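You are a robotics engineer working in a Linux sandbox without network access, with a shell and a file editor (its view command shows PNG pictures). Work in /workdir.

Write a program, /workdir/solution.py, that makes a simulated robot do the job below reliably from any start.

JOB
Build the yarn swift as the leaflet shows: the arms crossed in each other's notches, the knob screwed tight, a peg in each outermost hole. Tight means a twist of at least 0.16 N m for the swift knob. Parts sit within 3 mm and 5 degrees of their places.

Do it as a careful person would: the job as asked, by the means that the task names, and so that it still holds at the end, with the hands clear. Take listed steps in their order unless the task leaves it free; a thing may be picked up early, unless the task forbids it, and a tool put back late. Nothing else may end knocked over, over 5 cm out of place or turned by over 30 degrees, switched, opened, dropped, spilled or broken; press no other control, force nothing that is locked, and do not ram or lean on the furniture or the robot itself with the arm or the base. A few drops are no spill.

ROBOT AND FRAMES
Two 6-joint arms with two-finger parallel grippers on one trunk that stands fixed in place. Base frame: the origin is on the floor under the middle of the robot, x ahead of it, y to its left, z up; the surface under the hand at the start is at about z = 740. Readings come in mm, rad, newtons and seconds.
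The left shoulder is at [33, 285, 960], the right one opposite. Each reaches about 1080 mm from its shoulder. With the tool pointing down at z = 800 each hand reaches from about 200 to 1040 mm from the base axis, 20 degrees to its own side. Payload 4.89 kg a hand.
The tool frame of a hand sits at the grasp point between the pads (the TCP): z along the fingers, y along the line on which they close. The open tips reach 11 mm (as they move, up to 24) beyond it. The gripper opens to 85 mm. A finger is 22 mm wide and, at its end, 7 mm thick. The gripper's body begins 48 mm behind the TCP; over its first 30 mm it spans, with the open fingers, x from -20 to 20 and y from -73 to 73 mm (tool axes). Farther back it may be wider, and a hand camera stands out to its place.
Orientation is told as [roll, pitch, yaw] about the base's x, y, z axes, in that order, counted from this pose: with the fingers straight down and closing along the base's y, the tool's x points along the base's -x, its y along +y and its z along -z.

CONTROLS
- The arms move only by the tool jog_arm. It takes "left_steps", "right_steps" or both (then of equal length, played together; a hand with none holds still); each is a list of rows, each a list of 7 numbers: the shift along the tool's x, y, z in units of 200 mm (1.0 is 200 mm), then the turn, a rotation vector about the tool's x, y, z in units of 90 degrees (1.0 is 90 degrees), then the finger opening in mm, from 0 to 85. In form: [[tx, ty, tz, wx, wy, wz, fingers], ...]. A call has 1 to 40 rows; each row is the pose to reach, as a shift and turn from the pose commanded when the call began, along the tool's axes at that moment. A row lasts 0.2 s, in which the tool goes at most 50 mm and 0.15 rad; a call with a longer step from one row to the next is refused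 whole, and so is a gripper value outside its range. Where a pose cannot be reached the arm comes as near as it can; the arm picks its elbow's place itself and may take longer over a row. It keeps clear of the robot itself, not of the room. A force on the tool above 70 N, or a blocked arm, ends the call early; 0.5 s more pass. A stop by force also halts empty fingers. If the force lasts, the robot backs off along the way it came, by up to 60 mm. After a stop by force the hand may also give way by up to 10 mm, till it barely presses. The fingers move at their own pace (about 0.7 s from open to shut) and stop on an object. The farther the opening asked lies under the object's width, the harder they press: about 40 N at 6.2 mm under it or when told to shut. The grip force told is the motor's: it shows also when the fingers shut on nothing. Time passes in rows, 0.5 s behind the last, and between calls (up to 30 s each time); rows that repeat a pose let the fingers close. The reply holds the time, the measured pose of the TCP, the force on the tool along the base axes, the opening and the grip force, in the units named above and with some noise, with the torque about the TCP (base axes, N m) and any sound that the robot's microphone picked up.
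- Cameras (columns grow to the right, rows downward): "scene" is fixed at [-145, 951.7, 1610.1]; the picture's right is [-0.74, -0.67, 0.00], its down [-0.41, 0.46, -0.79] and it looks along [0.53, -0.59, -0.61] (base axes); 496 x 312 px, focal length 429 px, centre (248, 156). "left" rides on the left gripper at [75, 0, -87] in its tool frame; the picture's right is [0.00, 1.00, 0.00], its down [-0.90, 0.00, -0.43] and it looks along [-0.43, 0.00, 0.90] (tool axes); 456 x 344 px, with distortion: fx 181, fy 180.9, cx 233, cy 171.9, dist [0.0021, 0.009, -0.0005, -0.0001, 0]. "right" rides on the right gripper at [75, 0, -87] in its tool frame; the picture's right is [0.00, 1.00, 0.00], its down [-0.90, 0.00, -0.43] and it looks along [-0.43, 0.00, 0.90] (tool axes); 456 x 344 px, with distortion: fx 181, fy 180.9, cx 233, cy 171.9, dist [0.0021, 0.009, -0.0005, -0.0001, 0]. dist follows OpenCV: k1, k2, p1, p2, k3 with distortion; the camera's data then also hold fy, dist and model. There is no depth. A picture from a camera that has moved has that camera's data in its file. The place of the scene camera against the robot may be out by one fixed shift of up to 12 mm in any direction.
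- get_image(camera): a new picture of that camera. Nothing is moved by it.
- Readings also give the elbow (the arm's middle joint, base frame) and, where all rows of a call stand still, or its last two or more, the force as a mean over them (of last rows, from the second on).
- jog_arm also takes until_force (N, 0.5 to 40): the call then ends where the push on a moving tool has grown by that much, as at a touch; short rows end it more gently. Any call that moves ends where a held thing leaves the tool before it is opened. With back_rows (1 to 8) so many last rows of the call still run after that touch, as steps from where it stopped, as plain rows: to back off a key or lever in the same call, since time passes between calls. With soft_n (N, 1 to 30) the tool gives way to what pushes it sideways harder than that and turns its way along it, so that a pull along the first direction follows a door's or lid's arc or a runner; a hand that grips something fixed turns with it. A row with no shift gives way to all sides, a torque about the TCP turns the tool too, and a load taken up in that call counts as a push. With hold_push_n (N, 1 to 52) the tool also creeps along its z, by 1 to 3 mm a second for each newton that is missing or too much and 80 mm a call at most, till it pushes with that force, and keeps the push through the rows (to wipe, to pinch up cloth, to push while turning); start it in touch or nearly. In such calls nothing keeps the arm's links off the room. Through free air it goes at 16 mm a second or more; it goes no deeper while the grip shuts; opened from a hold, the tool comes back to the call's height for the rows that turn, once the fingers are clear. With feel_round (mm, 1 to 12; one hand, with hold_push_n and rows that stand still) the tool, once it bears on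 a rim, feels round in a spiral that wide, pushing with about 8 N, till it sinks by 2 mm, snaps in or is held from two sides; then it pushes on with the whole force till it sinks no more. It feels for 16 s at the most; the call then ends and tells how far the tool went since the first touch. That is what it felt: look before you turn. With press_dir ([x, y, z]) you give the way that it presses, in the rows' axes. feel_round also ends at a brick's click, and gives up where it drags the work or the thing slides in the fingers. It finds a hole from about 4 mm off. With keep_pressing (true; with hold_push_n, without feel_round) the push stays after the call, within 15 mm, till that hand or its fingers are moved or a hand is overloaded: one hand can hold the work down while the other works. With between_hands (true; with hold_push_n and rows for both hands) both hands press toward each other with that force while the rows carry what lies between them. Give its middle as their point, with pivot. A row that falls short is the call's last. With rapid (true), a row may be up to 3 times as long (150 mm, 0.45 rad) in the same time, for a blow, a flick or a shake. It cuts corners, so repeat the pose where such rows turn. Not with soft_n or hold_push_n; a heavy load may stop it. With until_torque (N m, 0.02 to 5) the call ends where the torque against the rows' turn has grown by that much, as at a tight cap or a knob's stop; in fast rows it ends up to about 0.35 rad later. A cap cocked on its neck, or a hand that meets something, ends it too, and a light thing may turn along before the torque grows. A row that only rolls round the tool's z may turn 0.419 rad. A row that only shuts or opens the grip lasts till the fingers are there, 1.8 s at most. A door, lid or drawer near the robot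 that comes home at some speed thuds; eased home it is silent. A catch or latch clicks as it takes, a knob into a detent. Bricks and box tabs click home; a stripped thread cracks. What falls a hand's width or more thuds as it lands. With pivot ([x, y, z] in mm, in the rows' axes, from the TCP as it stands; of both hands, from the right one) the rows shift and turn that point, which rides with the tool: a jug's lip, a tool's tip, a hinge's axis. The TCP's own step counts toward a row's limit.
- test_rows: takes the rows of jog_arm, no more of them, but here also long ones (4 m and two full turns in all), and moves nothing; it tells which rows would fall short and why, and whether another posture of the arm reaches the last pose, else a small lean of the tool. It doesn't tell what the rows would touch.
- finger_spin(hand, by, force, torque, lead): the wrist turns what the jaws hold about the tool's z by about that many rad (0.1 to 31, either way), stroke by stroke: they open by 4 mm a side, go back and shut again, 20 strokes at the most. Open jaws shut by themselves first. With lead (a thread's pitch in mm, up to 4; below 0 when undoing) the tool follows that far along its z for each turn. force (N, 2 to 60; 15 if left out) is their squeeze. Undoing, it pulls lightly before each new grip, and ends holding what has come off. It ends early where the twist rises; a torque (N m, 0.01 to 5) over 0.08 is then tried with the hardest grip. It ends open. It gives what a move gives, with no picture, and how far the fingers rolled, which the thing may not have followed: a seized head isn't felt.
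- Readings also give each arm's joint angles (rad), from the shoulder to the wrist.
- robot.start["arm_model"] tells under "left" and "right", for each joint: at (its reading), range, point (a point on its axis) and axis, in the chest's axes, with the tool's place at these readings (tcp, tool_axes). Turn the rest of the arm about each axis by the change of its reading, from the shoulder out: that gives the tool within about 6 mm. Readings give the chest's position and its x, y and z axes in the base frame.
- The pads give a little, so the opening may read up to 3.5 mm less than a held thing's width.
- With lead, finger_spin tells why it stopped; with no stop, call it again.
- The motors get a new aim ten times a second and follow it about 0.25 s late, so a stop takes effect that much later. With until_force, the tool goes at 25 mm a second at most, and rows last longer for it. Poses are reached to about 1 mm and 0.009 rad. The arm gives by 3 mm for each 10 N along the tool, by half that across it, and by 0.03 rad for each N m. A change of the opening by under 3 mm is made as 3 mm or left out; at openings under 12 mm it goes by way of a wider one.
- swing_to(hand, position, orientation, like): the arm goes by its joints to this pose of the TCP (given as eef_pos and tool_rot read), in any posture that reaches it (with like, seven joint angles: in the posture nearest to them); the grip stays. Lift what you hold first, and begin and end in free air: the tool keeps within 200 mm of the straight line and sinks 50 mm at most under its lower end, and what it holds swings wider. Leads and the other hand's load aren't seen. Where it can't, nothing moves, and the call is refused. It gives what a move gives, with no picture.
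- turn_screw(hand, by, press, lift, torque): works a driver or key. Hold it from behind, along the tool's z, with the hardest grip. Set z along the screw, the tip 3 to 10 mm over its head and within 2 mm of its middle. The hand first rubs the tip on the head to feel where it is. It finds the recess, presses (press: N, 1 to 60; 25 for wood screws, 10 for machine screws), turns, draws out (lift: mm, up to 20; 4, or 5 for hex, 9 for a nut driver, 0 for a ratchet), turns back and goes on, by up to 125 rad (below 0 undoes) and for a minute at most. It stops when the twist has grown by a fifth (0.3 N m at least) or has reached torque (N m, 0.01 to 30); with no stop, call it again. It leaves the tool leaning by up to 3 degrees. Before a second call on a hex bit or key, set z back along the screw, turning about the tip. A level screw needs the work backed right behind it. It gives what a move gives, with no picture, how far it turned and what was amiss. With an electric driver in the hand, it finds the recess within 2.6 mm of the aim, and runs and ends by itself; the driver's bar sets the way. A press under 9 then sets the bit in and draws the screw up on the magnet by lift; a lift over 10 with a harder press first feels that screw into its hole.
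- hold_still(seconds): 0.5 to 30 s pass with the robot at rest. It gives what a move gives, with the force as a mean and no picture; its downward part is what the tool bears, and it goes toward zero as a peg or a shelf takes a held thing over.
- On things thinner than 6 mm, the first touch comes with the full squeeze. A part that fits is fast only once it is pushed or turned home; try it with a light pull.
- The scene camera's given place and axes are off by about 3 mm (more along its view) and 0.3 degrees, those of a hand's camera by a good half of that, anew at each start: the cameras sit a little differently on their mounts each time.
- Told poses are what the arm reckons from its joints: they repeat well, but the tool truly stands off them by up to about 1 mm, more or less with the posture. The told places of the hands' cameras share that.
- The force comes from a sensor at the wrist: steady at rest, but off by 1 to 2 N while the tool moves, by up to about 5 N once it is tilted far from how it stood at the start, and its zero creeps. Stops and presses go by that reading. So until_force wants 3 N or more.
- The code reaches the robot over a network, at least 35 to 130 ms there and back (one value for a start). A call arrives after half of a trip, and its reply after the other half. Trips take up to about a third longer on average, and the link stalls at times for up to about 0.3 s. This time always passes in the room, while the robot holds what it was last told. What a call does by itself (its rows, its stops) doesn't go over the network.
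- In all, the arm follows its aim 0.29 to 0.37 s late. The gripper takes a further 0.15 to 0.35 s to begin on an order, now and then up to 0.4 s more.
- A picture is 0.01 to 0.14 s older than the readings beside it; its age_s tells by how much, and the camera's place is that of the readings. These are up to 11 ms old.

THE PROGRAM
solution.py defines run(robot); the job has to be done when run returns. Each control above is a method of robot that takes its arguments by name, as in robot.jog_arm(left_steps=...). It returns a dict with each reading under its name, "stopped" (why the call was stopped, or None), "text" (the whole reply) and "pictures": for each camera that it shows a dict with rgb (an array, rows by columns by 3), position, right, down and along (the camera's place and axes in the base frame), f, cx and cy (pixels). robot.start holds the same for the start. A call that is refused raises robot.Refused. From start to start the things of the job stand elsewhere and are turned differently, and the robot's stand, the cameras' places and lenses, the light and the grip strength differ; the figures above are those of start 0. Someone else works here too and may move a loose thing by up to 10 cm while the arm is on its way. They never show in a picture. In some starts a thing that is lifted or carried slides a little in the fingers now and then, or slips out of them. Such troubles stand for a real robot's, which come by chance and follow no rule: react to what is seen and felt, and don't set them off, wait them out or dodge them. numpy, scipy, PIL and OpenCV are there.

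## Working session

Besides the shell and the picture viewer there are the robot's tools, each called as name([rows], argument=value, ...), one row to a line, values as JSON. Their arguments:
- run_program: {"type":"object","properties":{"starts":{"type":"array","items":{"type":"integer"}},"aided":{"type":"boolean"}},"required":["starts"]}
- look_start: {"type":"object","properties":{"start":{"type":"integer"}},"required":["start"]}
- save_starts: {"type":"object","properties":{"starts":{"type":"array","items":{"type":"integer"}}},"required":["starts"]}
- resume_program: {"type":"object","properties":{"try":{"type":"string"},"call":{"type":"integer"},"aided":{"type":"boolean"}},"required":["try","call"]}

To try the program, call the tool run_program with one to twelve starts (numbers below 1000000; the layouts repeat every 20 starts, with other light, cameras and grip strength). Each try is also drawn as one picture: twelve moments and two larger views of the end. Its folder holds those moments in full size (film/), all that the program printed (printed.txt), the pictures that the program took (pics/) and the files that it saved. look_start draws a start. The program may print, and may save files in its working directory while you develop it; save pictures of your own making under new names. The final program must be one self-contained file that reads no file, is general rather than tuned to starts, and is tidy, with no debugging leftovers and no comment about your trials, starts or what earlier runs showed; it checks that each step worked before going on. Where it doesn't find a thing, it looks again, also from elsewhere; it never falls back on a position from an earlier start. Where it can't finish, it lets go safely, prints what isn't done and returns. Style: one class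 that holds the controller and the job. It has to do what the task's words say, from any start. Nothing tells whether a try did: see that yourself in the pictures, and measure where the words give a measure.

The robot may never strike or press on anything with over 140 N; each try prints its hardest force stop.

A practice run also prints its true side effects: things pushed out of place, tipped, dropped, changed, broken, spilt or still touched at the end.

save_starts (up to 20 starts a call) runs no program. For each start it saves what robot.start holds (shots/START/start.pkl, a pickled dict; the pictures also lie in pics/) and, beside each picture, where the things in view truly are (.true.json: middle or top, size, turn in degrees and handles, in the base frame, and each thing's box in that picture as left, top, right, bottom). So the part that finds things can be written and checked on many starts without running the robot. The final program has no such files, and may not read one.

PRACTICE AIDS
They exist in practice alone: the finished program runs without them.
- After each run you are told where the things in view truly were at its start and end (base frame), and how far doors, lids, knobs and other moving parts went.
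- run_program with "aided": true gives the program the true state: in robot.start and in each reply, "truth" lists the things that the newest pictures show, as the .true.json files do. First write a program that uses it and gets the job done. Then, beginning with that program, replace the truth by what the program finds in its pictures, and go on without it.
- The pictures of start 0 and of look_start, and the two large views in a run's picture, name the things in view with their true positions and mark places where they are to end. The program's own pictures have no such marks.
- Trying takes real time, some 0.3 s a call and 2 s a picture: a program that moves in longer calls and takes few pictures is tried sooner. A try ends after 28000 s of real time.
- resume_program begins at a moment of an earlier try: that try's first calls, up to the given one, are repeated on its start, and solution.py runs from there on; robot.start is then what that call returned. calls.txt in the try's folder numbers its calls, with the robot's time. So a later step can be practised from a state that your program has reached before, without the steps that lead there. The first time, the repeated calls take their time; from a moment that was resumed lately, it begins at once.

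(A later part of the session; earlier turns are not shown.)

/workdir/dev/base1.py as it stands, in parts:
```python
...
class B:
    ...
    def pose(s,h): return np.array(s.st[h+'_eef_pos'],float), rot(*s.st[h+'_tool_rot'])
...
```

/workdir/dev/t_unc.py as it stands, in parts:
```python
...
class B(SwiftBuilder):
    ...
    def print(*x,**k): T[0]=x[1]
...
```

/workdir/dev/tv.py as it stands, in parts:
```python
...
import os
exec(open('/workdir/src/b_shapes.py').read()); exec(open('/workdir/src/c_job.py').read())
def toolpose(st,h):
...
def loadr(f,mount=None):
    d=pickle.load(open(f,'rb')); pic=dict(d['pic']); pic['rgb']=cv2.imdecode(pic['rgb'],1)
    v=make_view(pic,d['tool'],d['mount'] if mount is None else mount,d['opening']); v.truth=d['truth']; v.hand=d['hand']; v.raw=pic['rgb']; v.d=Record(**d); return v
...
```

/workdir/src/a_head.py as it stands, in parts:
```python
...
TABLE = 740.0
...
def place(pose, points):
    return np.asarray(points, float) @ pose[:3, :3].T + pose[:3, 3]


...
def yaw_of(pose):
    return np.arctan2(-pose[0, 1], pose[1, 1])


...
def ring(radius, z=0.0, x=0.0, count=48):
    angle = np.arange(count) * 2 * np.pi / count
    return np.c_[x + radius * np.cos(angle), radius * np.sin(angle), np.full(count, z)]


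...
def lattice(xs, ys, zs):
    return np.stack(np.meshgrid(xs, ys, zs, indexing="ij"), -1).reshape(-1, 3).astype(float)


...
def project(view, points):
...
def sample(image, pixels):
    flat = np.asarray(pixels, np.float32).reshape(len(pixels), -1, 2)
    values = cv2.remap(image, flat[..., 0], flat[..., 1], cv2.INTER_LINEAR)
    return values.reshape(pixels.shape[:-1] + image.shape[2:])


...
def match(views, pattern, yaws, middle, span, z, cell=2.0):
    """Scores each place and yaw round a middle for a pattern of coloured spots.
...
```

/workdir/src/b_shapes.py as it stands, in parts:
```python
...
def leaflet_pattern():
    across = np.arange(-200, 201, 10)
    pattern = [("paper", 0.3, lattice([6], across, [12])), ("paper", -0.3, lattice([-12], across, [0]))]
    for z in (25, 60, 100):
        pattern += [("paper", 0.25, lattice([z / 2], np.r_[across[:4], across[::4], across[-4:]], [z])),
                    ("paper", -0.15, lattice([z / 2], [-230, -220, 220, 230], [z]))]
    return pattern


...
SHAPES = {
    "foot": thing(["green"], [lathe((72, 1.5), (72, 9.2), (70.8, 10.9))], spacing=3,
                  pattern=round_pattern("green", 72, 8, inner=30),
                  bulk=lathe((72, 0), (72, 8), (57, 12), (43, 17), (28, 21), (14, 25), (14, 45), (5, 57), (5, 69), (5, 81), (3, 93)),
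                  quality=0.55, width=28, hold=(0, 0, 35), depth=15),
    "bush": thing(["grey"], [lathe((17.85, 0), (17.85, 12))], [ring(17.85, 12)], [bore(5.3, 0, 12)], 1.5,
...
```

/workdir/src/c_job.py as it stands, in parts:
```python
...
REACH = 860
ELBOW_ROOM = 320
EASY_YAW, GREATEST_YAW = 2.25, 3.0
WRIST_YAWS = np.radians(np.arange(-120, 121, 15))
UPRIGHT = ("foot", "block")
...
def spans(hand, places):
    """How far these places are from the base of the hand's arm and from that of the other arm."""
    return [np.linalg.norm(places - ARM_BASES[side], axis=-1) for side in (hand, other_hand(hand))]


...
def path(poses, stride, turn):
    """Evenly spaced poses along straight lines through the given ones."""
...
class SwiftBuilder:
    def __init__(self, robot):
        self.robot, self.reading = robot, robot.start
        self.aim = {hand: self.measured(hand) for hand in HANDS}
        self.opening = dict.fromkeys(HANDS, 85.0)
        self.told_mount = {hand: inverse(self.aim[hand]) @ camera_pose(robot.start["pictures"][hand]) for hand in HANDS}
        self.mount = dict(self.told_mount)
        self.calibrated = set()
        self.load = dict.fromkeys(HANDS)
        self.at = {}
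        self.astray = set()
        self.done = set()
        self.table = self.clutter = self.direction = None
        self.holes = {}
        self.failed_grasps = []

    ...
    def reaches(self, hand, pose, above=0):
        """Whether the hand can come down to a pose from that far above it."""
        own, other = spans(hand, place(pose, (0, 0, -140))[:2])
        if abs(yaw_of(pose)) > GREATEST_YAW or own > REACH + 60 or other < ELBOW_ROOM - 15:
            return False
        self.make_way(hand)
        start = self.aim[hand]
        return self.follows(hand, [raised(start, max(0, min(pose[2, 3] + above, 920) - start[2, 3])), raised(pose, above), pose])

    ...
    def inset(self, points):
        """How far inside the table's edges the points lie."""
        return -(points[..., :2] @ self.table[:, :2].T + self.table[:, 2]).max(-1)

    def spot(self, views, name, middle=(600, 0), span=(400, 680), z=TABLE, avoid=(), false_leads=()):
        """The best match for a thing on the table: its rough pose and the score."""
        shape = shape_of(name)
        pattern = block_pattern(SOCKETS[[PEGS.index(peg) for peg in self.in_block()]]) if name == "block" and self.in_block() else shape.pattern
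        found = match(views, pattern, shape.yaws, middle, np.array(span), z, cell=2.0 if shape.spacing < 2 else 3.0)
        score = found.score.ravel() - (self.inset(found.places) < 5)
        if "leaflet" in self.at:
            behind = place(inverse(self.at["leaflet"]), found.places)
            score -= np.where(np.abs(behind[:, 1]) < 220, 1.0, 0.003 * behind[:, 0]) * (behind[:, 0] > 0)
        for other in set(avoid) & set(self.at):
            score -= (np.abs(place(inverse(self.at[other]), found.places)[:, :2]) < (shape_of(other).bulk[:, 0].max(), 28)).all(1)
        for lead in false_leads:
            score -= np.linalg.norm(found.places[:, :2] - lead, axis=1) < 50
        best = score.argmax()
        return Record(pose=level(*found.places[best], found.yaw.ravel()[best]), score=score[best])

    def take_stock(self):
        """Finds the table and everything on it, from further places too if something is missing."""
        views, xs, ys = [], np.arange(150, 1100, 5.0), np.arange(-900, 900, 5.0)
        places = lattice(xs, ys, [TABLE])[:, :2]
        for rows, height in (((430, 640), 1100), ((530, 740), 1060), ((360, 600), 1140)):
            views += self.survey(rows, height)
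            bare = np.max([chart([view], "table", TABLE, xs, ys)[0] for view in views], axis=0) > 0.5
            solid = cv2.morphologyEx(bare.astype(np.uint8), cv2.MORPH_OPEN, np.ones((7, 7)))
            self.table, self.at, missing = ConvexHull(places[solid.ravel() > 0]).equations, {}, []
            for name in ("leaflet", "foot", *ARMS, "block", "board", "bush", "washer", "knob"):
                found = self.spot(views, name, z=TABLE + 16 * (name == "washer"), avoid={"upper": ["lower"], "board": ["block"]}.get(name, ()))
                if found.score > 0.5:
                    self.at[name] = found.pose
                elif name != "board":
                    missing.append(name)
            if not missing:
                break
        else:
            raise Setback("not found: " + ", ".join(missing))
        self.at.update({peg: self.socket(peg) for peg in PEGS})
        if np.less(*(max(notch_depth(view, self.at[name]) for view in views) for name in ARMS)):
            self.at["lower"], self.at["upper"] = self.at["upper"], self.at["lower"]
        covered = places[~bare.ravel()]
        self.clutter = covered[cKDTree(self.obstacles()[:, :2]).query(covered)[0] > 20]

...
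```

View /workdir/dev/a.png

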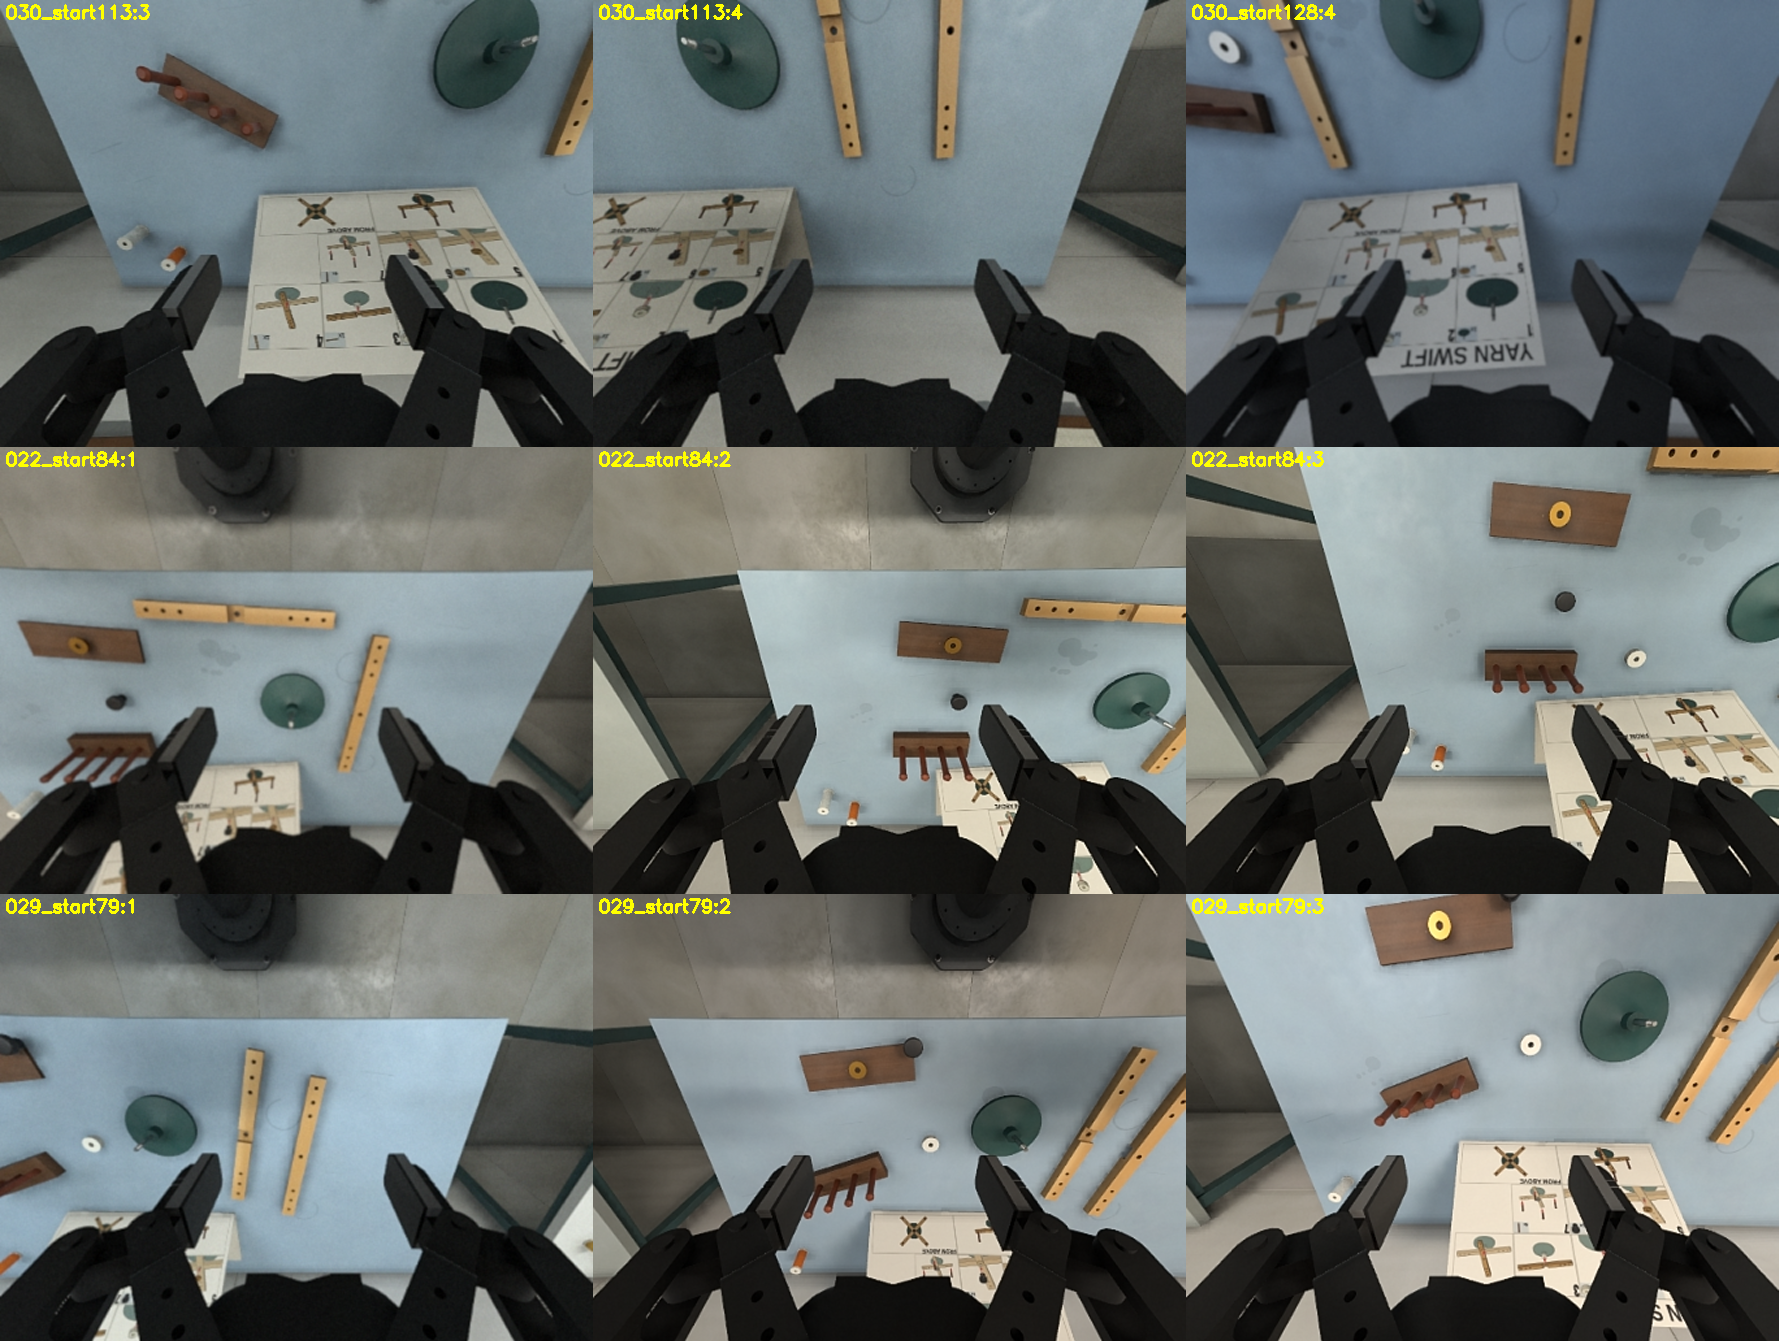

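```bash
cd /workdir; python3 - <<'E'
def sub(s,a,b,n=1):
    assert s.count(a)>=1,a
    assert n==0 or s.count(a)==n,(s.count(a),a)
    return s.replace(a,b)
p='src/b_shapes.py'; s=open(p).read()
s=sub(s,'''("paper", -0.15, lattice([z / 2], [-230, -220, 220, 230], [z]))]''','''("table", 0.0, lattice([z / 2], [-230, -220, 220, 230], [z])), ("paper", -0.15, lattice([z / 2], [-230, -220, 220, 230], [z]))]''') if 0 else s
p='src/c_job.py'; s=open(p).read()
s=sub(s,'''ELBOW_ROOM = 320
''','''ELBOW_ROOM = 320
WALL_ROOM = 170
''')
s=sub(s,'''        own, other = spans(hand, place(pose, (0, 0, -140))[:2])
        if abs(yaw_of(pose)) > GREATEST_YAW or own > REACH + 60 or other < ELBOW_ROOM - 15:
''','''        wrist = place(pose, (0, 0, -140))[:2]
        own, other = spans(hand, wrist)
        if abs(yaw_of(pose)) > GREATEST_YAW or own > REACH + 60 or other < ELBOW_ROOM - 15 or wrist[0] > self.wall - WALL_ROOM:
''')
s=sub(s,"self.table = self.clutter = self.direction = None","self.table = self.wall = self.clutter = self.direction = None")
s=sub(s,'''        score = found.score.ravel() - (self.inset(found.places) < 5)
''','''        score = found.score.ravel() - 0.02 * (30 - self.inset(found.places)).clip(0) - (found.places[:, 0] > self.wall - WALL_ROOM + 20)
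''')
s=sub(s,'''            solid = cv2.morphologyEx(bare.astype(np.uint8), cv2.MORPH_OPEN, np.ones((7, 7)))
            self.table, self.at, missing = ConvexHull(places[solid.ravel() > 0]).equations, {}, []
''','''            top = places[cv2.morphologyEx(bare.astype(np.uint8), cv2.MORPH_OPEN, np.ones((7, 7))).ravel() > 0]
            self.table, self.wall, self.at, missing = ConvexHull(top).equations, top[:, 0].max(), {}, []
''')
open(p,'w').write(s)
E
cat > dev/t_stock.py <<'E'
import sys; exec(open('/workdir/dev/tv.py').read())
import re
NAME={'bush':'bearing bush','washer':'brass washer','knob':'swift knob','foot':'swift foot','block':'yarn peg block'}
class B(SwiftBuilder):
    def survey(s,*a): return s.V
for d in sorted(sum((glob.glob(f'/workdir/runs/{p}*') for p in sys.argv[1:]),[])):
    if not os.path.exists(d+'/v004.pkl'): continue
    b=B.__new__(B); b.V=[loadr(f'{d}/v{n:03d}.pkl') for n in range(1,5)]; b.astray=set(); b.done=set()
    if 'survey' not in b.V[0].d.who: continue
    b.take_stock(); T={t['name']:t for v in b.V[::-1] for t in v.truth or []}
    out=[]
    for n,N in NAME.items():
        z=TABLE+16*(n=='washer'); a=b.spot(b.V,n,z=z); c=b.spot(b.V,n,z=z,false_leads=[a.pose[:2,3]])
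        ok=np.linalg.norm(a.pose[:2,3]-T[N]['centre'][:2])<12 if N in T else None
        out.append(f"{n[:2]} {'WRONG ' if ok is not None and not ok else ''}{a.score:.2f}/{c.score:.2f}"+(f"@{c.pose[0,3]:.0f},{c.pose[1,3]:.0f}" if c.score>.6 else ''))
    L=b.at.pop('leaflet'); sh=SHAPES['leaflet']; f=match(b.V,sh.pattern,sh.yaws,(600,0),np.array((400,680)),TABLE,cell=3.0); sc=f.score.ravel()
    near=(abs(f.places[:,0]-L[0,3])<60)&(abs(f.places[:,1]-L[1,3])<120); okp=(f.places[:,0]<b.wall-150)&(b.inset(f.places)>30)
    e=(place(L,(104,0,0))[:2]-T['leaflet']['centre'][:2]).round() if 'leaflet' in T else ''
    print(d[14:],'wall',int(b.wall),'leaf',int(L[0,3]),e,f'{sc[near].max():.2f}/{sc[~near&okp].max():.2f}',*out,flush=True)
E
(python3 dev/t_stock.py 024 030 > dev/o1.txt & python3 dev/t_stock.py 022 029 > dev/o2.txt; wait); cat dev/o1.txt dev/o2.txt
python3 - <<'E'
exec(open('/workdir/dev/tv.py').read())
for n in (2,3):
    v=loadr(f'/workdir/runs/029_start79/v00{n}.pkl'); px=project(v,ring(10,0,count=6)+(460,-353,761)); print(sample(v.colour,px).round(2), sample(v.rgb,px).round())
E
```

```text
024_start100 wall 1045 leaf 801  0.91/0.67 bu 0.91/0.12 wa 0.95/0.05 kn 0.92/0.36 fo 0.99/0.20 bl 1.07/0.56
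024_start101 wall 1050 leaf 762 [ 6. -3.] 0.98/0.75 bu 0.97/0.26 wa 0.99/0.01 kn 0.85/0.31 fo 0.98/0.21 bl 0.74/0.39
024_start102 wall 1095 leaf 885  0.95/0.58 bu 0.97/0.27 wa 0.89/0.05 kn 0.93/0.29 fo 0.94/0.19 bl 1.06/0.60
024_start103 wall 1095 leaf 786 [12.  0.] 0.92/0.68 bu 0.98/0.26 wa 0.96/0.08 kn 0.89/0.28 fo 0.98/0.19 bl 0.80/0.49
024_start104 wall 1095 leaf 831  0.93/0.70 bu 0.92/0.30 wa 0.98/0.05 kn 0.95/0.32 fo 0.98/0.20 bl 1.09/0.65@759,-249
024_start105 wall 1095 leaf 885  0.88/0.54 bu 0.97/0.34 wa 0.97/0.07 kn 0.91/0.53 fo 0.94/0.19 bl 1.10/0.62@723,-297
024_start106 wall 945 leaf 663  0.90/0.67 bu 0.97/0.16 wa 1.00/0.07 kn 0.93/0.39 fo 0.99/0.19 bl 0.82/0.45
024_start107 wall 1040 leaf 789  0.93/0.66 bu 0.93/0.24 wa 0.99/0.08 kn 0.96/0.32 fo 0.99/0.19 bl 1.01/0.58
024_start108 wall 990 leaf 702 [ 1. -5.] 0.94/0.73 bu 0.95/0.21 wa 0.98/0.06 kn 0.95/0.29 fo 0.96/0.18 bl 0.96/0.57
024_start109 wall 1045 leaf 783 [ 0. -5.] 0.89/0.66 bu 0.96/0.08 wa 0.99/0.05 kn 0.92/0.27 fo 0.96/0.19 bl 1.11/0.64@618,-234
024_start110 wall 1095 leaf 843 [-2. -3.] 0.96/0.78 bu 0.90/0.24 wa 0.95/0.05 kn 0.96/0.36 fo 0.93/0.21 bl 0.72/0.43
024_start111 wall 1090 leaf 798 [ 2. -5.] 0.92/0.70 bu 0.92/0.14 wa 0.98/0.06 kn 0.96/0.29 fo 0.96/0.20 bl 1.11/0.63@708,-264
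030_start113 wall 945 leaf 699 [ 1. -3.] 0.93/0.67 bu 0.96/0.25 wa 1.00/0.06 kn 0.98/0.30 fo 0.98/0.19 bl 0.97/0.55
030_start114 wall 945 leaf 618 [5. 7.] 0.91/0.62 bu 0.94/0.41 wa 1.00/0.03 kn 0.87/0.29 fo 0.94/0.20 bl 1.10/0.71@474,-351
030_start120 wall 1050 leaf 804  0.89/0.67 bu 0.89/0.15 wa 0.95/0.08 kn 0.95/0.29 fo 0.96/0.19 bl 1.08/0.57
030_start121 wall 1050 leaf 756 [0. 2.] 0.96/0.75 bu 0.98/0.18 wa 0.99/0.07 kn 0.93/0.31 fo 0.98/0.21 bl 0.74/0.39
030_start123 wall 1095 leaf 777 [ 3. -4.] 0.94/0.65 bu 0.92/0.09 wa 0.98/0.06 kn 0.87/0.30 fo 0.99/0.19 bl 0.78/0.41
030_start124 wall 1095 leaf 834  0.91/0.69 bu 0.86/0.17 wa 0.99/0.04 kn 0.94/0.32 fo 0.97/0.19 bl 1.07/0.59
030_start125 wall 1095 leaf 879  0.97/0.73 bu 0.83/0.15 wa 0.95/0.09 kn 0.87/0.46 fo 0.97/0.19 bl 1.10/0.59
030_start128 wall 1000 leaf 702 [ 1. -5.] 0.91/0.70 bu 0.93/0.18 wa 0.98/0.03 kn 0.93/0.29 fo 0.90/0.22 bl 0.93/0.54
030_start129 wall 1050 leaf 783 [ 1. -1.] 0.93/0.66 bu 0.94/0.11 wa 0.98/0.04 kn 0.93/0.35 fo 0.98/0.20 bl 1.13/0.68@570,-321
030_start137 wall 1045 leaf 783 [-2. -2.] 0.92/0.72 bu 0.96/0.09 wa 0.99/0.07 kn 0.94/0.26 fo 0.97/0.21 bl 1.11/0.67@612,-267
030_start67 wall 1040 leaf 792  0.93/0.63 bu 0.96/0.28 wa 0.98/0.06 kn 0.97/0.35 fo 0.97/0.19 bl 1.01/0.61@681,-234
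030_start78 wall 1045 leaf 774  0.93/0.74 bu 0.88/0.25 wa 0.86/0.07 kn 0.87/0.28 fo 0.98/0.20 bl 1.11/0.63@651,-282
022_start80 wall 1050 leaf 804  0.91/0.66 bu 0.96/0.19 wa 0.96/0.06 kn 0.92/0.29 fo 0.98/0.20 bl 1.06/0.57
022_start82 wall 1095 leaf 894  1.02/0.57 bu 0.97/0.28 wa 0.96/0.09 kn 0.93/0.31 fo 0.97/0.19 bl 1.13/0.69@705,-327
022_start83 wall 1095 leaf 780 [ 6. -3.] 0.92/0.68 bu 0.97/0.23 wa 0.96/0.06 kn 0.90/0.30 fo 0.95/0.19 bl 0.76/0.44
022_start84 wall 1095 leaf 834  0.93/0.71 bu 0.64/0.08 wa 0.99/0.09 kn 0.96/0.58 fo 0.98/0.18 bl 1.12/0.58
022_start85 wall 1095 leaf 882  0.95/0.72 bu 0.91/0.09 wa 0.97/0.07 kn 0.93/0.61@884,-542 fo 0.98/0.19 bl 1.12/0.57
022_start86 wall 945 leaf 663  0.88/0.68 bu 0.98/0.14 wa 0.99/0.07 kn 0.97/0.46 fo 0.98/0.19 bl 0.81/0.47
022_start87 wall 1050 leaf 795  0.91/0.62 bu 0.92/0.46 wa 0.99/0.06 kn 0.97/0.28 fo 0.97/0.20 bl 1.02/0.59
022_start88 wall 995 leaf 702 [ 1. -3.] 0.88/0.68 bu 0.94/0.18 wa 0.97/0.05 kn 0.94/0.29 fo 0.91/0.20 bl 0.94/0.63@561,-261
022_start89 wall 1045 leaf 783 [ 0. -5.] 0.88/0.66 bu 0.97/0.09 wa 0.99/0.07 kn 0.93/0.40 fo 0.98/0.20 bl 1.14/0.71@570,-321
022_start90 wall 1095 leaf 843 [-2. -7.] 0.97/0.81 bu 0.96/0.21 wa 0.97/0.07 kn 0.97/0.51 fo 0.96/0.21 bl 0.73/0.43
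022_start98 wall 1050 leaf 774  0.91/0.71 bu 0.87/0.17 wa 0.93/0.05 kn 0.89/0.27 fo 0.95/0.21 bl 1.08/0.65@651,-282
022_start99 wall 1095 leaf 828  0.99/0.77 bu 0.94/0.14 wa 0.81/0.06 kn 0.89/0.30 fo 0.97/0.20 bl 1.01/0.64@684,-351
029_start113 wall 945 leaf 699 [ 1. -3.] 0.92/0.67 bu 0.96/0.25 wa 1.00/0.05 kn 0.98/0.30 fo 0.98/0.19 bl 0.96/0.61@573,-369
029_start114 wall 940 leaf 618 [5. 7.] 0.90/0.61 bu 0.95/0.42 wa 1.00/0.03 kn 0.88/0.29 fo 0.94/0.20 bl 1.11/0.70@474,-351
029_start115 wall 945 leaf 669 [ 1. -5.] 0.93/0.65 bu 0.87/0.20 wa 0.99/0.06 kn 0.93/0.30 fo 0.93/0.20 bl 1.08/0.61@480,-297
029_start116 wall 1045 leaf 714 [ 1. -3.] 0.91/0.69 bu 0.97/0.16 wa 0.97/0.05 kn 0.89/0.29 fo 0.99/0.18 bl 1.06/0.58
029_start62 wall 1095 leaf 894  0.94/0.57 bu 0.98/0.23 wa 0.98/0.06 kn 0.95/0.58 fo 0.99/0.19 bl 1.11/0.64@735,-234
029_start66 wall 955 leaf 666  0.91/0.69 bu 0.97/0.23 wa 1.00/0.05 kn 0.93/0.36 fo 0.99/0.20 bl 0.81/0.45
029_start67 wall 1040 leaf 792  0.93/0.63 bu 0.96/0.28 wa 0.98/0.07 kn 0.97/0.37 fo 0.97/0.19 bl 1.00/0.60@681,-234
029_start71 wall 1095 leaf 795 [-1.  1.] 0.91/0.70 bu 0.97/0.06 wa 0.98/0.04 kn 0.97/0.31 fo 0.97/0.19 bl 1.09/0.63@708,-261
029_start78 wall 1045 leaf 774  0.93/0.74 bu 0.88/0.25 wa 0.87/0.07 kn 0.88/0.27 fo 0.98/0.20 bl 1.12/0.63@651,-282
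029_start79 wall 1095 leaf 828  0.94/0.69 bu 0.97/0.08 wa 0.53/0.06 kn 0.87/0.23 fo 0.99/0.19 bl 1.05/0.66@684,-348
[[-0.58  1.19  0.2 ]
 [-0.64  1.18  0.19]
 [-0.58  1.13  0.18]
 [-0.5   1.16  0.2 ]
 [-0.52  1.09  0.17]
 [-0.55  1.11  0.16]] [[144. 104.  46.]
 [136.  98.  45.]
 [142. 104.  50.]
 [154. 113.  51.]
 [149. 109.  53.]
 [144. 105.  50.]]
[[ 0.08  0.71  0.22]
 [-0.07  0.81  0.2 ]
 [ 0.01  0.83  0.22]
 [ 0.04  0.8   0.23]
 [ 0.07  0.65  0.19]
 [ 0.1   0.63  0.2 ]] [[254. 239. 137.]
 [237. 209. 118.]
 [254. 225. 122.]
 [255. 232. 126.]
 [251. 238. 145.]
 [254. 245. 149.]]
```

```bash
cd /workdir && ls && cat mk.sh && wc -l src/*.py && cat src/a_head.py
```

```text
__pycache__
dev
mk.sh
pics
runs
shots
solution.py
src
start0
#!/bin/sh
cd /workdir; cat src/a_head.py src/b_shapes.py src/c_job.py > solution.py
[ -n "$2" ] && echo "_DROP = lambda rng: $2" >> solution.py
[ "$1" = dev ] && cat dev/hook.py >> solution.py
python3 -m py_compile solution.py && wc -l solution.py
  303 src/a_head.py
  127 src/b_shapes.py
 1081 src/c_job.py
 1511 total
"""Builds the yarn swift: foot, bush, two crossed arms, washer, knob and four pegs.

Lengths are mm, angles rad. A pose is a 4 x 4 matrix in the base frame; a thing's own
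origin is the middle of its underside.
"""
from itertools import product
from types import SimpleNamespace as Record

import cv2
import numpy as np
from scipy.spatial import ConvexHull, cKDTree
from scipy.spatial.transform import Rotation

TABLE = 740.0
UP = np.array([0.0, 0.0, 1.0])
DOWN = np.diag([-1.0, 1.0, -1.0, 1.0])

# Lightness, redness and greenness against the table top, each as (low, high).
COLOURS = {
    "table": ((-0.4, 0.4), (-0.1, 0.08), (-0.03, 0.03)),
    "green": ((-1.6, -0.35), (-0.45, 0.05), (0.08, 0.4)),
    "white": ((0.1, 1.2), (0.12, 0.4), (-0.05, 0.03)),
    "grey": ((-1.0, 1.2), (0.14, 0.4), (-0.05, 0.03)),
    "beech": ((-0.6, 0.6), (0.55, 1.2), (0.015, 0.14)),
    "brass": ((-1.5, 0.7), (0.95, 2.0), (0.14, 0.5)),
    "black": ((-2.2, -0.45), (0.11, 0.35), (-0.07, 0.01)),
    "red": ((-2.0, -0.3), (0.55, 1.5), (-0.4, -0.1)),
    "brown": ((-1.6, -0.25), (0.45, 1.2), (-0.1, 0.0)),
    "paper": ((-0.35, 0.6), (0.17, 0.45), (-0.05, 0.03)),
}
COLOUR_SLACK = np.array([0.15, 0.07, 0.03], np.float32)


# ---------------------------------------------------------------- geometry

def pose_of(position=(0, 0, 0), turn=(0, 0, 0)):
    pose = np.eye(4)
    pose[:3, :3], pose[:3, 3] = Rotation.from_rotvec(turn).as_matrix(), position
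    return pose


def level(x, y, z, yaw=0.0):
    return pose_of((x, y, z), (0, 0, yaw))


def place(pose, points):
    return np.asarray(points, float) @ pose[:3, :3].T + pose[:3, 3]


def inverse(pose):
    return np.linalg.inv(pose)


def turn_of(pose):
    return Rotation.from_matrix(pose[:3, :3]).as_rotvec()


def yaw_of(pose):
    return np.arctan2(-pose[0, 1], pose[1, 1])


def tilt_of(pose):
    return np.arccos(np.clip(pose[2, 2], -1, 1))


def wrapped(angle, period=2 * np.pi):
    return (angle + period / 2) % period - period / 2


def ring(radius, z=0.0, x=0.0, count=48):
    angle = np.arange(count) * 2 * np.pi / count
    return np.c_[x + radius * np.cos(angle), radius * np.sin(angle), np.full(count, z)]


def lathe(*profile):
    """A convex round piece from its (radius, height) corners."""
    return np.vstack([ring(radius, z) for radius, z in profile])


def lattice(xs, ys, zs):
    return np.stack(np.meshgrid(xs, ys, zs, indexing="ij"), -1).reshape(-1, 3).astype(float)


def fingertip(opening):
    """How far the finger tips reach beyond the TCP."""
    return np.sqrt(57.15 ** 2 - (opening / 2 - 6) ** 2) - 32.15


def gripper_boxes(opening):
    """Boxes that hold the gripper, as ranges along the tool's x, y and z."""
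    half, tip, body = opening / 2, fingertip(opening), 63 + opening / 8.5
    boxes = [(-20, 20, -body, body, -78, -48), (-38, 38, -66, 66, -150, -66),
             (38, 100, -25, 25, -125, -70), (-65, 65, -65, 65, -400, -150)]
    for side in (-1, 1):
        for x, out, near, far in ((11, 8, 0, 10), (11, 15, 10, 36), (20, 33, 36, 70)):
            boxes.append((-x, x, *sorted((side * half, side * (half + out))), tip - far, tip - near))
    return np.array(boxes, float).reshape(-1, 3, 2)


# ---------------------------------------------------------------- pictures

def project(view, points):
    q = (np.asarray(points, float) - view.camera[:3, 3]) @ view.camera[:3, :3]
    depth = np.maximum(q[..., 2], 1.0)
    x, y = np.clip(q[..., 0] / depth, -2.5, 2.5), np.clip(q[..., 1] / depth, -2.5, 2.5)
    k1, k2, p1, p2, k3 = view.dist
    r2 = x * x + y * y
    radial = 1 + r2 * (k1 + r2 * (k2 + r2 * k3))
    u = x * radial + 2 * p1 * x * y + p2 * (r2 + 2 * x * x)
    v = y * radial + p1 * (r2 + 2 * y * y) + 2 * p2 * x * y
    return np.stack([u, v], -1) * view.focal + view.centre


def sample(image, pixels):
    flat = np.asarray(pixels, np.float32).reshape(len(pixels), -1, 2)
    values = cv2.remap(image, flat[..., 0], flat[..., 1], cv2.INTER_LINEAR)
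    return values.reshape(pixels.shape[:-1] + image.shape[2:])


def masked(view, pieces, pose):
    """The view without what lies behind these convex pieces."""
    clear = view.clear.copy()
    for piece in pieces:
        hull = cv2.convexHull(np.round(project(view, place(pose, piece))).astype(np.int32))
        cv2.fillConvexPoly(clear, hull, 0.0)
        cv2.polylines(clear, [hull], True, 0.0, 2)
    return Record(**{**vars(view), "clear": clear})


def camera_pose(picture):
    pose = np.eye(4)
    left, _, right = np.linalg.svd(np.array([picture["right"], picture["down"], picture["along"]]).T)
    pose[:3, :3], pose[:3, 3] = left @ right, picture["position"]
    return pose


def make_view(picture, tool, mount, opening):
    """A picture with its camera, the gripper masked, and colours told against the table's."""
    rgb = picture["rgb"].astype(np.float32)
    view = Record(rgb=cv2.GaussianBlur(rgb, (0, 0), 0.6), tool=tool, camera=tool @ mount,
                  focal=np.array([picture["f"], picture.get("fy", picture["f"])]),
                  centre=np.array([picture["cx"], picture["cy"]]),
                  dist=np.array(picture.get("dist", np.zeros(5))),
                  clear=np.zeros(rgb.shape[:2], np.float32))
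    view.clear[2:-2, 2:-2] = 1
    boxes = [lattice(*box) for box in gripper_boxes(opening)]
    links = [np.vstack([knuckle, lattice((-20, 20), [side * 73], [-55])]) for side, knuckle in ((-1, boxes[6]), (1, boxes[9]))]
    view = masked(view, [boxes[0], *boxes[4:], *links], tool)
    red, green, blue = cv2.split(np.log(cv2.GaussianBlur(rgb, (0, 0), 0.8) + 4))
    colour = np.dstack([(red + green + blue) / 3, red - blue, green - (red + blue) / 2])
    seen = colour[::2, ::2][view.clear[::2, ::2] > 0]
    seen = seen[seen[:, 0] > np.percentile(seen[:, 0], 35)]
    view.colour = colour - np.median(seen[seen[:, 1] < np.percentile(seen[:, 1], 35)], axis=0)
    return view


def likeness(colour, name):
    low, high = np.array(COLOURS[name], np.float32).T
    excess = np.maximum(low - colour, colour - high).clip(0) / COLOUR_SLACK
    return np.exp(-(excess ** 2).sum(-1))


def chart(views, colour, z, xs, ys):
    """A map of a colour at one height, fused from the views, and where it was seen."""
    points = lattice(xs, ys, [z]).reshape(len(xs), len(ys), 3)
    total, weight = np.zeros((2, len(xs), len(ys)), np.float32)
    for view in views:
        pixels = project(view, points)
        nearness = (300 / np.linalg.norm(points - view.camera[:3, 3], axis=-1)) ** 4
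        share = sample(view.clear, pixels) * nearness
        total += share * sample(likeness(view.colour, colour), pixels)
        weight += share
    return total / np.maximum(weight, 1e-6), (weight > 1e-3).astype(np.float32)


def match(views, pattern, yaws, middle, span, z, cell=2.0):
    """Scores each place and yaw round a middle for a pattern of coloured spots.

    A pattern lists (colour, weight, spots), the spots of one entry lying at one height.
    """
    pad = int(max(np.linalg.norm(spots[:, :2], axis=1).max() for _, _, spots in pattern) / cell) + 2
    counts = (np.ones(2) * span / cell).astype(int)
    xs, ys = (at + cell * np.arange(-n - pad, n + pad + 1) for at, n in zip(middle, counts))
    charts = {key: chart(views, key[0], z + key[1], xs, ys)
              for key in {(colour, spots[0, 2]) for colour, _, spots in pattern}}
    scores = np.zeros((len(yaws), 2 * counts[0] + 1, 2 * counts[1] + 1), np.float32)
    for score, yaw in zip(scores, yaws):
        for colour, weight, spots in pattern:
            kernel = np.zeros((2 * pad + 1, 2 * pad + 1), np.float32)
            cells = np.round(place(level(0, 0, 0, yaw), spots)[:, :2] / cell).astype(int) + pad
            np.add.at(kernel, tuple(cells.T), 1 / len(spots))
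            found, seen = (cv2.matchTemplate(layer, kernel, cv2.TM_CCORR) for layer in charts[colour, spots[0, 2]])
            score += weight * found / np.maximum(seen, 0.6)
    best = scores.argmax(0)
    return Record(score=scores.max(0), yaw=np.asarray(yaws)[best], places=lattice(xs[pad:-pad], ys[pad:-pad], [z]))


def outline(view, shape, pose):
    """Points on a thing's silhouette, rims and holes (own frame), their pixels and outward directions."""
    eye = view.camera[:3, 3]

    def flat(points):
        ray = place(pose, points) - eye
        return (200 * ray[:, :2] / np.maximum(-ray[:, 2:], 5)).astype(np.float32)

    def around(points):
        return points[cv2.convexHull(flat(points), returnPoints=False)[:, 0]]

    def walk(loop, spacing):
        closed = np.vstack([loop, loop[:1]])
        run = np.r_[0, np.cumsum(np.linalg.norm(np.diff(closed, axis=0), axis=1))]
        marks = np.arange(0.5, run[-1] - 0.5, spacing)[:, None] + (0, 0.3)
        return np.stack([np.interp(marks, run, axis) for axis in closed.T], -1)

    def depth(steps, loop):
        hull = flat(loop)
        return np.array([cv2.pointPolygonTest(hull, spot, True) for spot in flat(steps[:, 0]).tolist()])

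    bodies, found = [around(piece) for piece in shape.pieces], []
    for body in bodies:
        steps = walk(body, shape.spacing)
        found.append(steps[np.all([depth(steps, other) < (9 if other is body else -1) for other in bodies], axis=0)])
    for rim in shape.rims:
        steps = walk(around(rim), shape.spacing)
        found.append(steps[depth(steps, bodies[0]) > 3])
    for ends in shape.holes if abs(pose[2, 2]) > 0.5 else ():
        far, near = sorted(ends, key=lambda end: place(pose, end[0])[2])
        steps = walk(around(far)[::-1], 1.2)
        found += [walk(around(near)[::-1], 1.2), steps[depth(steps, around(near)) > 2]]
    points, ahead = np.vstack(found).transpose(1, 0, 2)
    pixels = project(view, place(pose, points))
    along = project(view, place(pose, ahead)) - pixels
    normals = np.c_[-along[:, 1], along[:, 0]] / np.maximum(np.linalg.norm(along, axis=1, keepdims=True), 1e-9)
    usable = np.minimum(sample(view.clear, pixels + 2 * normals), sample(view.clear, pixels - 2 * normals)) > 0.99
    return points[usable], pixels[usable], normals[usable]


def find_edges(view, shape, pose, reach):
    """Looks across the expected outline, up to `reach` pixels, for the thing's true edge."""
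    points, pixels, normals = outline(view, shape, pose)
    if not len(points):
        return Record(view=view, points=points, pixels=pixels, normals=normals, weight=np.zeros(0))
    steps = np.arange(-reach - 2, reach + 2.1, 0.5)
    line = pixels[:, None] + steps[None, :, None] * normals[:, None]
    aside = np.c_[-normals[:, 1], normals[:, 0]][:, None]
    rgb, colour = (sum(sample(image, line + k * aside) for k in (-0.8, 0, 0.8)) / 3 for image in (view.rgb, view.colour))
    own = np.max([likeness(colour, name) for name in shape.colours], axis=0)
    contrast = np.linalg.norm((colour[:, 6:-2] - colour[:, 2:-6]) * (1, 1.5, 2), axis=-1)
    merit = contrast * (0.25 + own[:, :-8]) * (1.4 - own[:, 8:]) * sample(view.clear, line)[:, 4:-4]
    merit *= 1 - 0.3 * (steps[4:-4] / reach) ** 2
    rows, at = np.arange(len(points)), merit.argmax(1) + 4
    change = rgb[rows, at + 3] - rgb[rows, at - 3]
    slope = np.einsum("nsc,nc->ns", np.gradient(rgb, axis=1), change).clip(0) ** 3
    slope *= np.abs(np.arange(len(steps)) - at[:, None]) <= 4
    offset = (slope * steps).sum(1) / np.maximum(slope.sum(1), 1e-9)
    return Record(view=view, points=points, pixels=pixels + offset[:, None] * normals, normals=normals,
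                  weight=np.clip(merit.max(1) / 0.15, 0, 1))


def misses(edges, pose):
    """How far, in pixels, the edges that were found lie outside the outline at this pose."""
    return ((edges.pixels - project(edges.view, place(pose, edges.points))) * edges.normals).sum(1)


def solve(residuals, weight, spread, guess, tolerance):
    """Robust least squares; `spread` says how far from zero each unknown is likely to be."""
    for _ in range(6):
        now = residuals(guess)
        slopes = np.stack([(residuals(guess + 1e-3 * step) - now) * 1e3 for step in np.diag(spread)], -1)
        trust = weight / (1 + (now / tolerance) ** 2) ** 2
        normal = slopes.T @ (trust[:, None] * slopes) + np.eye(len(spread))
        guess = guess - spread * np.linalg.solve(normal, slopes.T @ (trust * now) + guess / spread)
    return guess


def fit(views, shape, pose, spread, reach=5, frame=None):
    """Moves a thing's outline onto its edges in pictures.

    `spread` holds the likely shifts and turns along the axes of `frame`, which also is their
    pivot. Gives the pose and its quality, the share of the visible outline that lies on edges.
    """
    frame = level(*place(pose, shape.middle)) if frame is None else frame
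    spread = np.maximum(np.r_[spread, 0.3], 1e-6)
    local = inverse(frame) @ pose

    def moved(change):
        return frame @ pose_of(change[:3], change[3:6]) @ local

    def residuals(change):
        return np.concatenate([misses(edge, moved(change)) for edge in edges]) - change[6]

    change = np.zeros(7)
    for span, tolerance in ((reach, reach / 2), (2, 1.2), (1.5, 0.7)):
        edges = [find_edges(view, shape, moved(change), span) for view in views]
        weight = np.concatenate([edge.weight for edge in edges])
        if len(weight) < 12:
            return Record(pose=pose, quality=0.0)
        change = solve(residuals, weight, spread, change, tolerance)
    return Record(pose=moved(change), quality=float(np.mean(weight * (np.abs(residuals(change)) < 0.7))))


def best_fit(views, shape, poses, *options):
    return max((fit(views, shape, pose, *options) for pose in poses), key=lambda found: found.quality)
```

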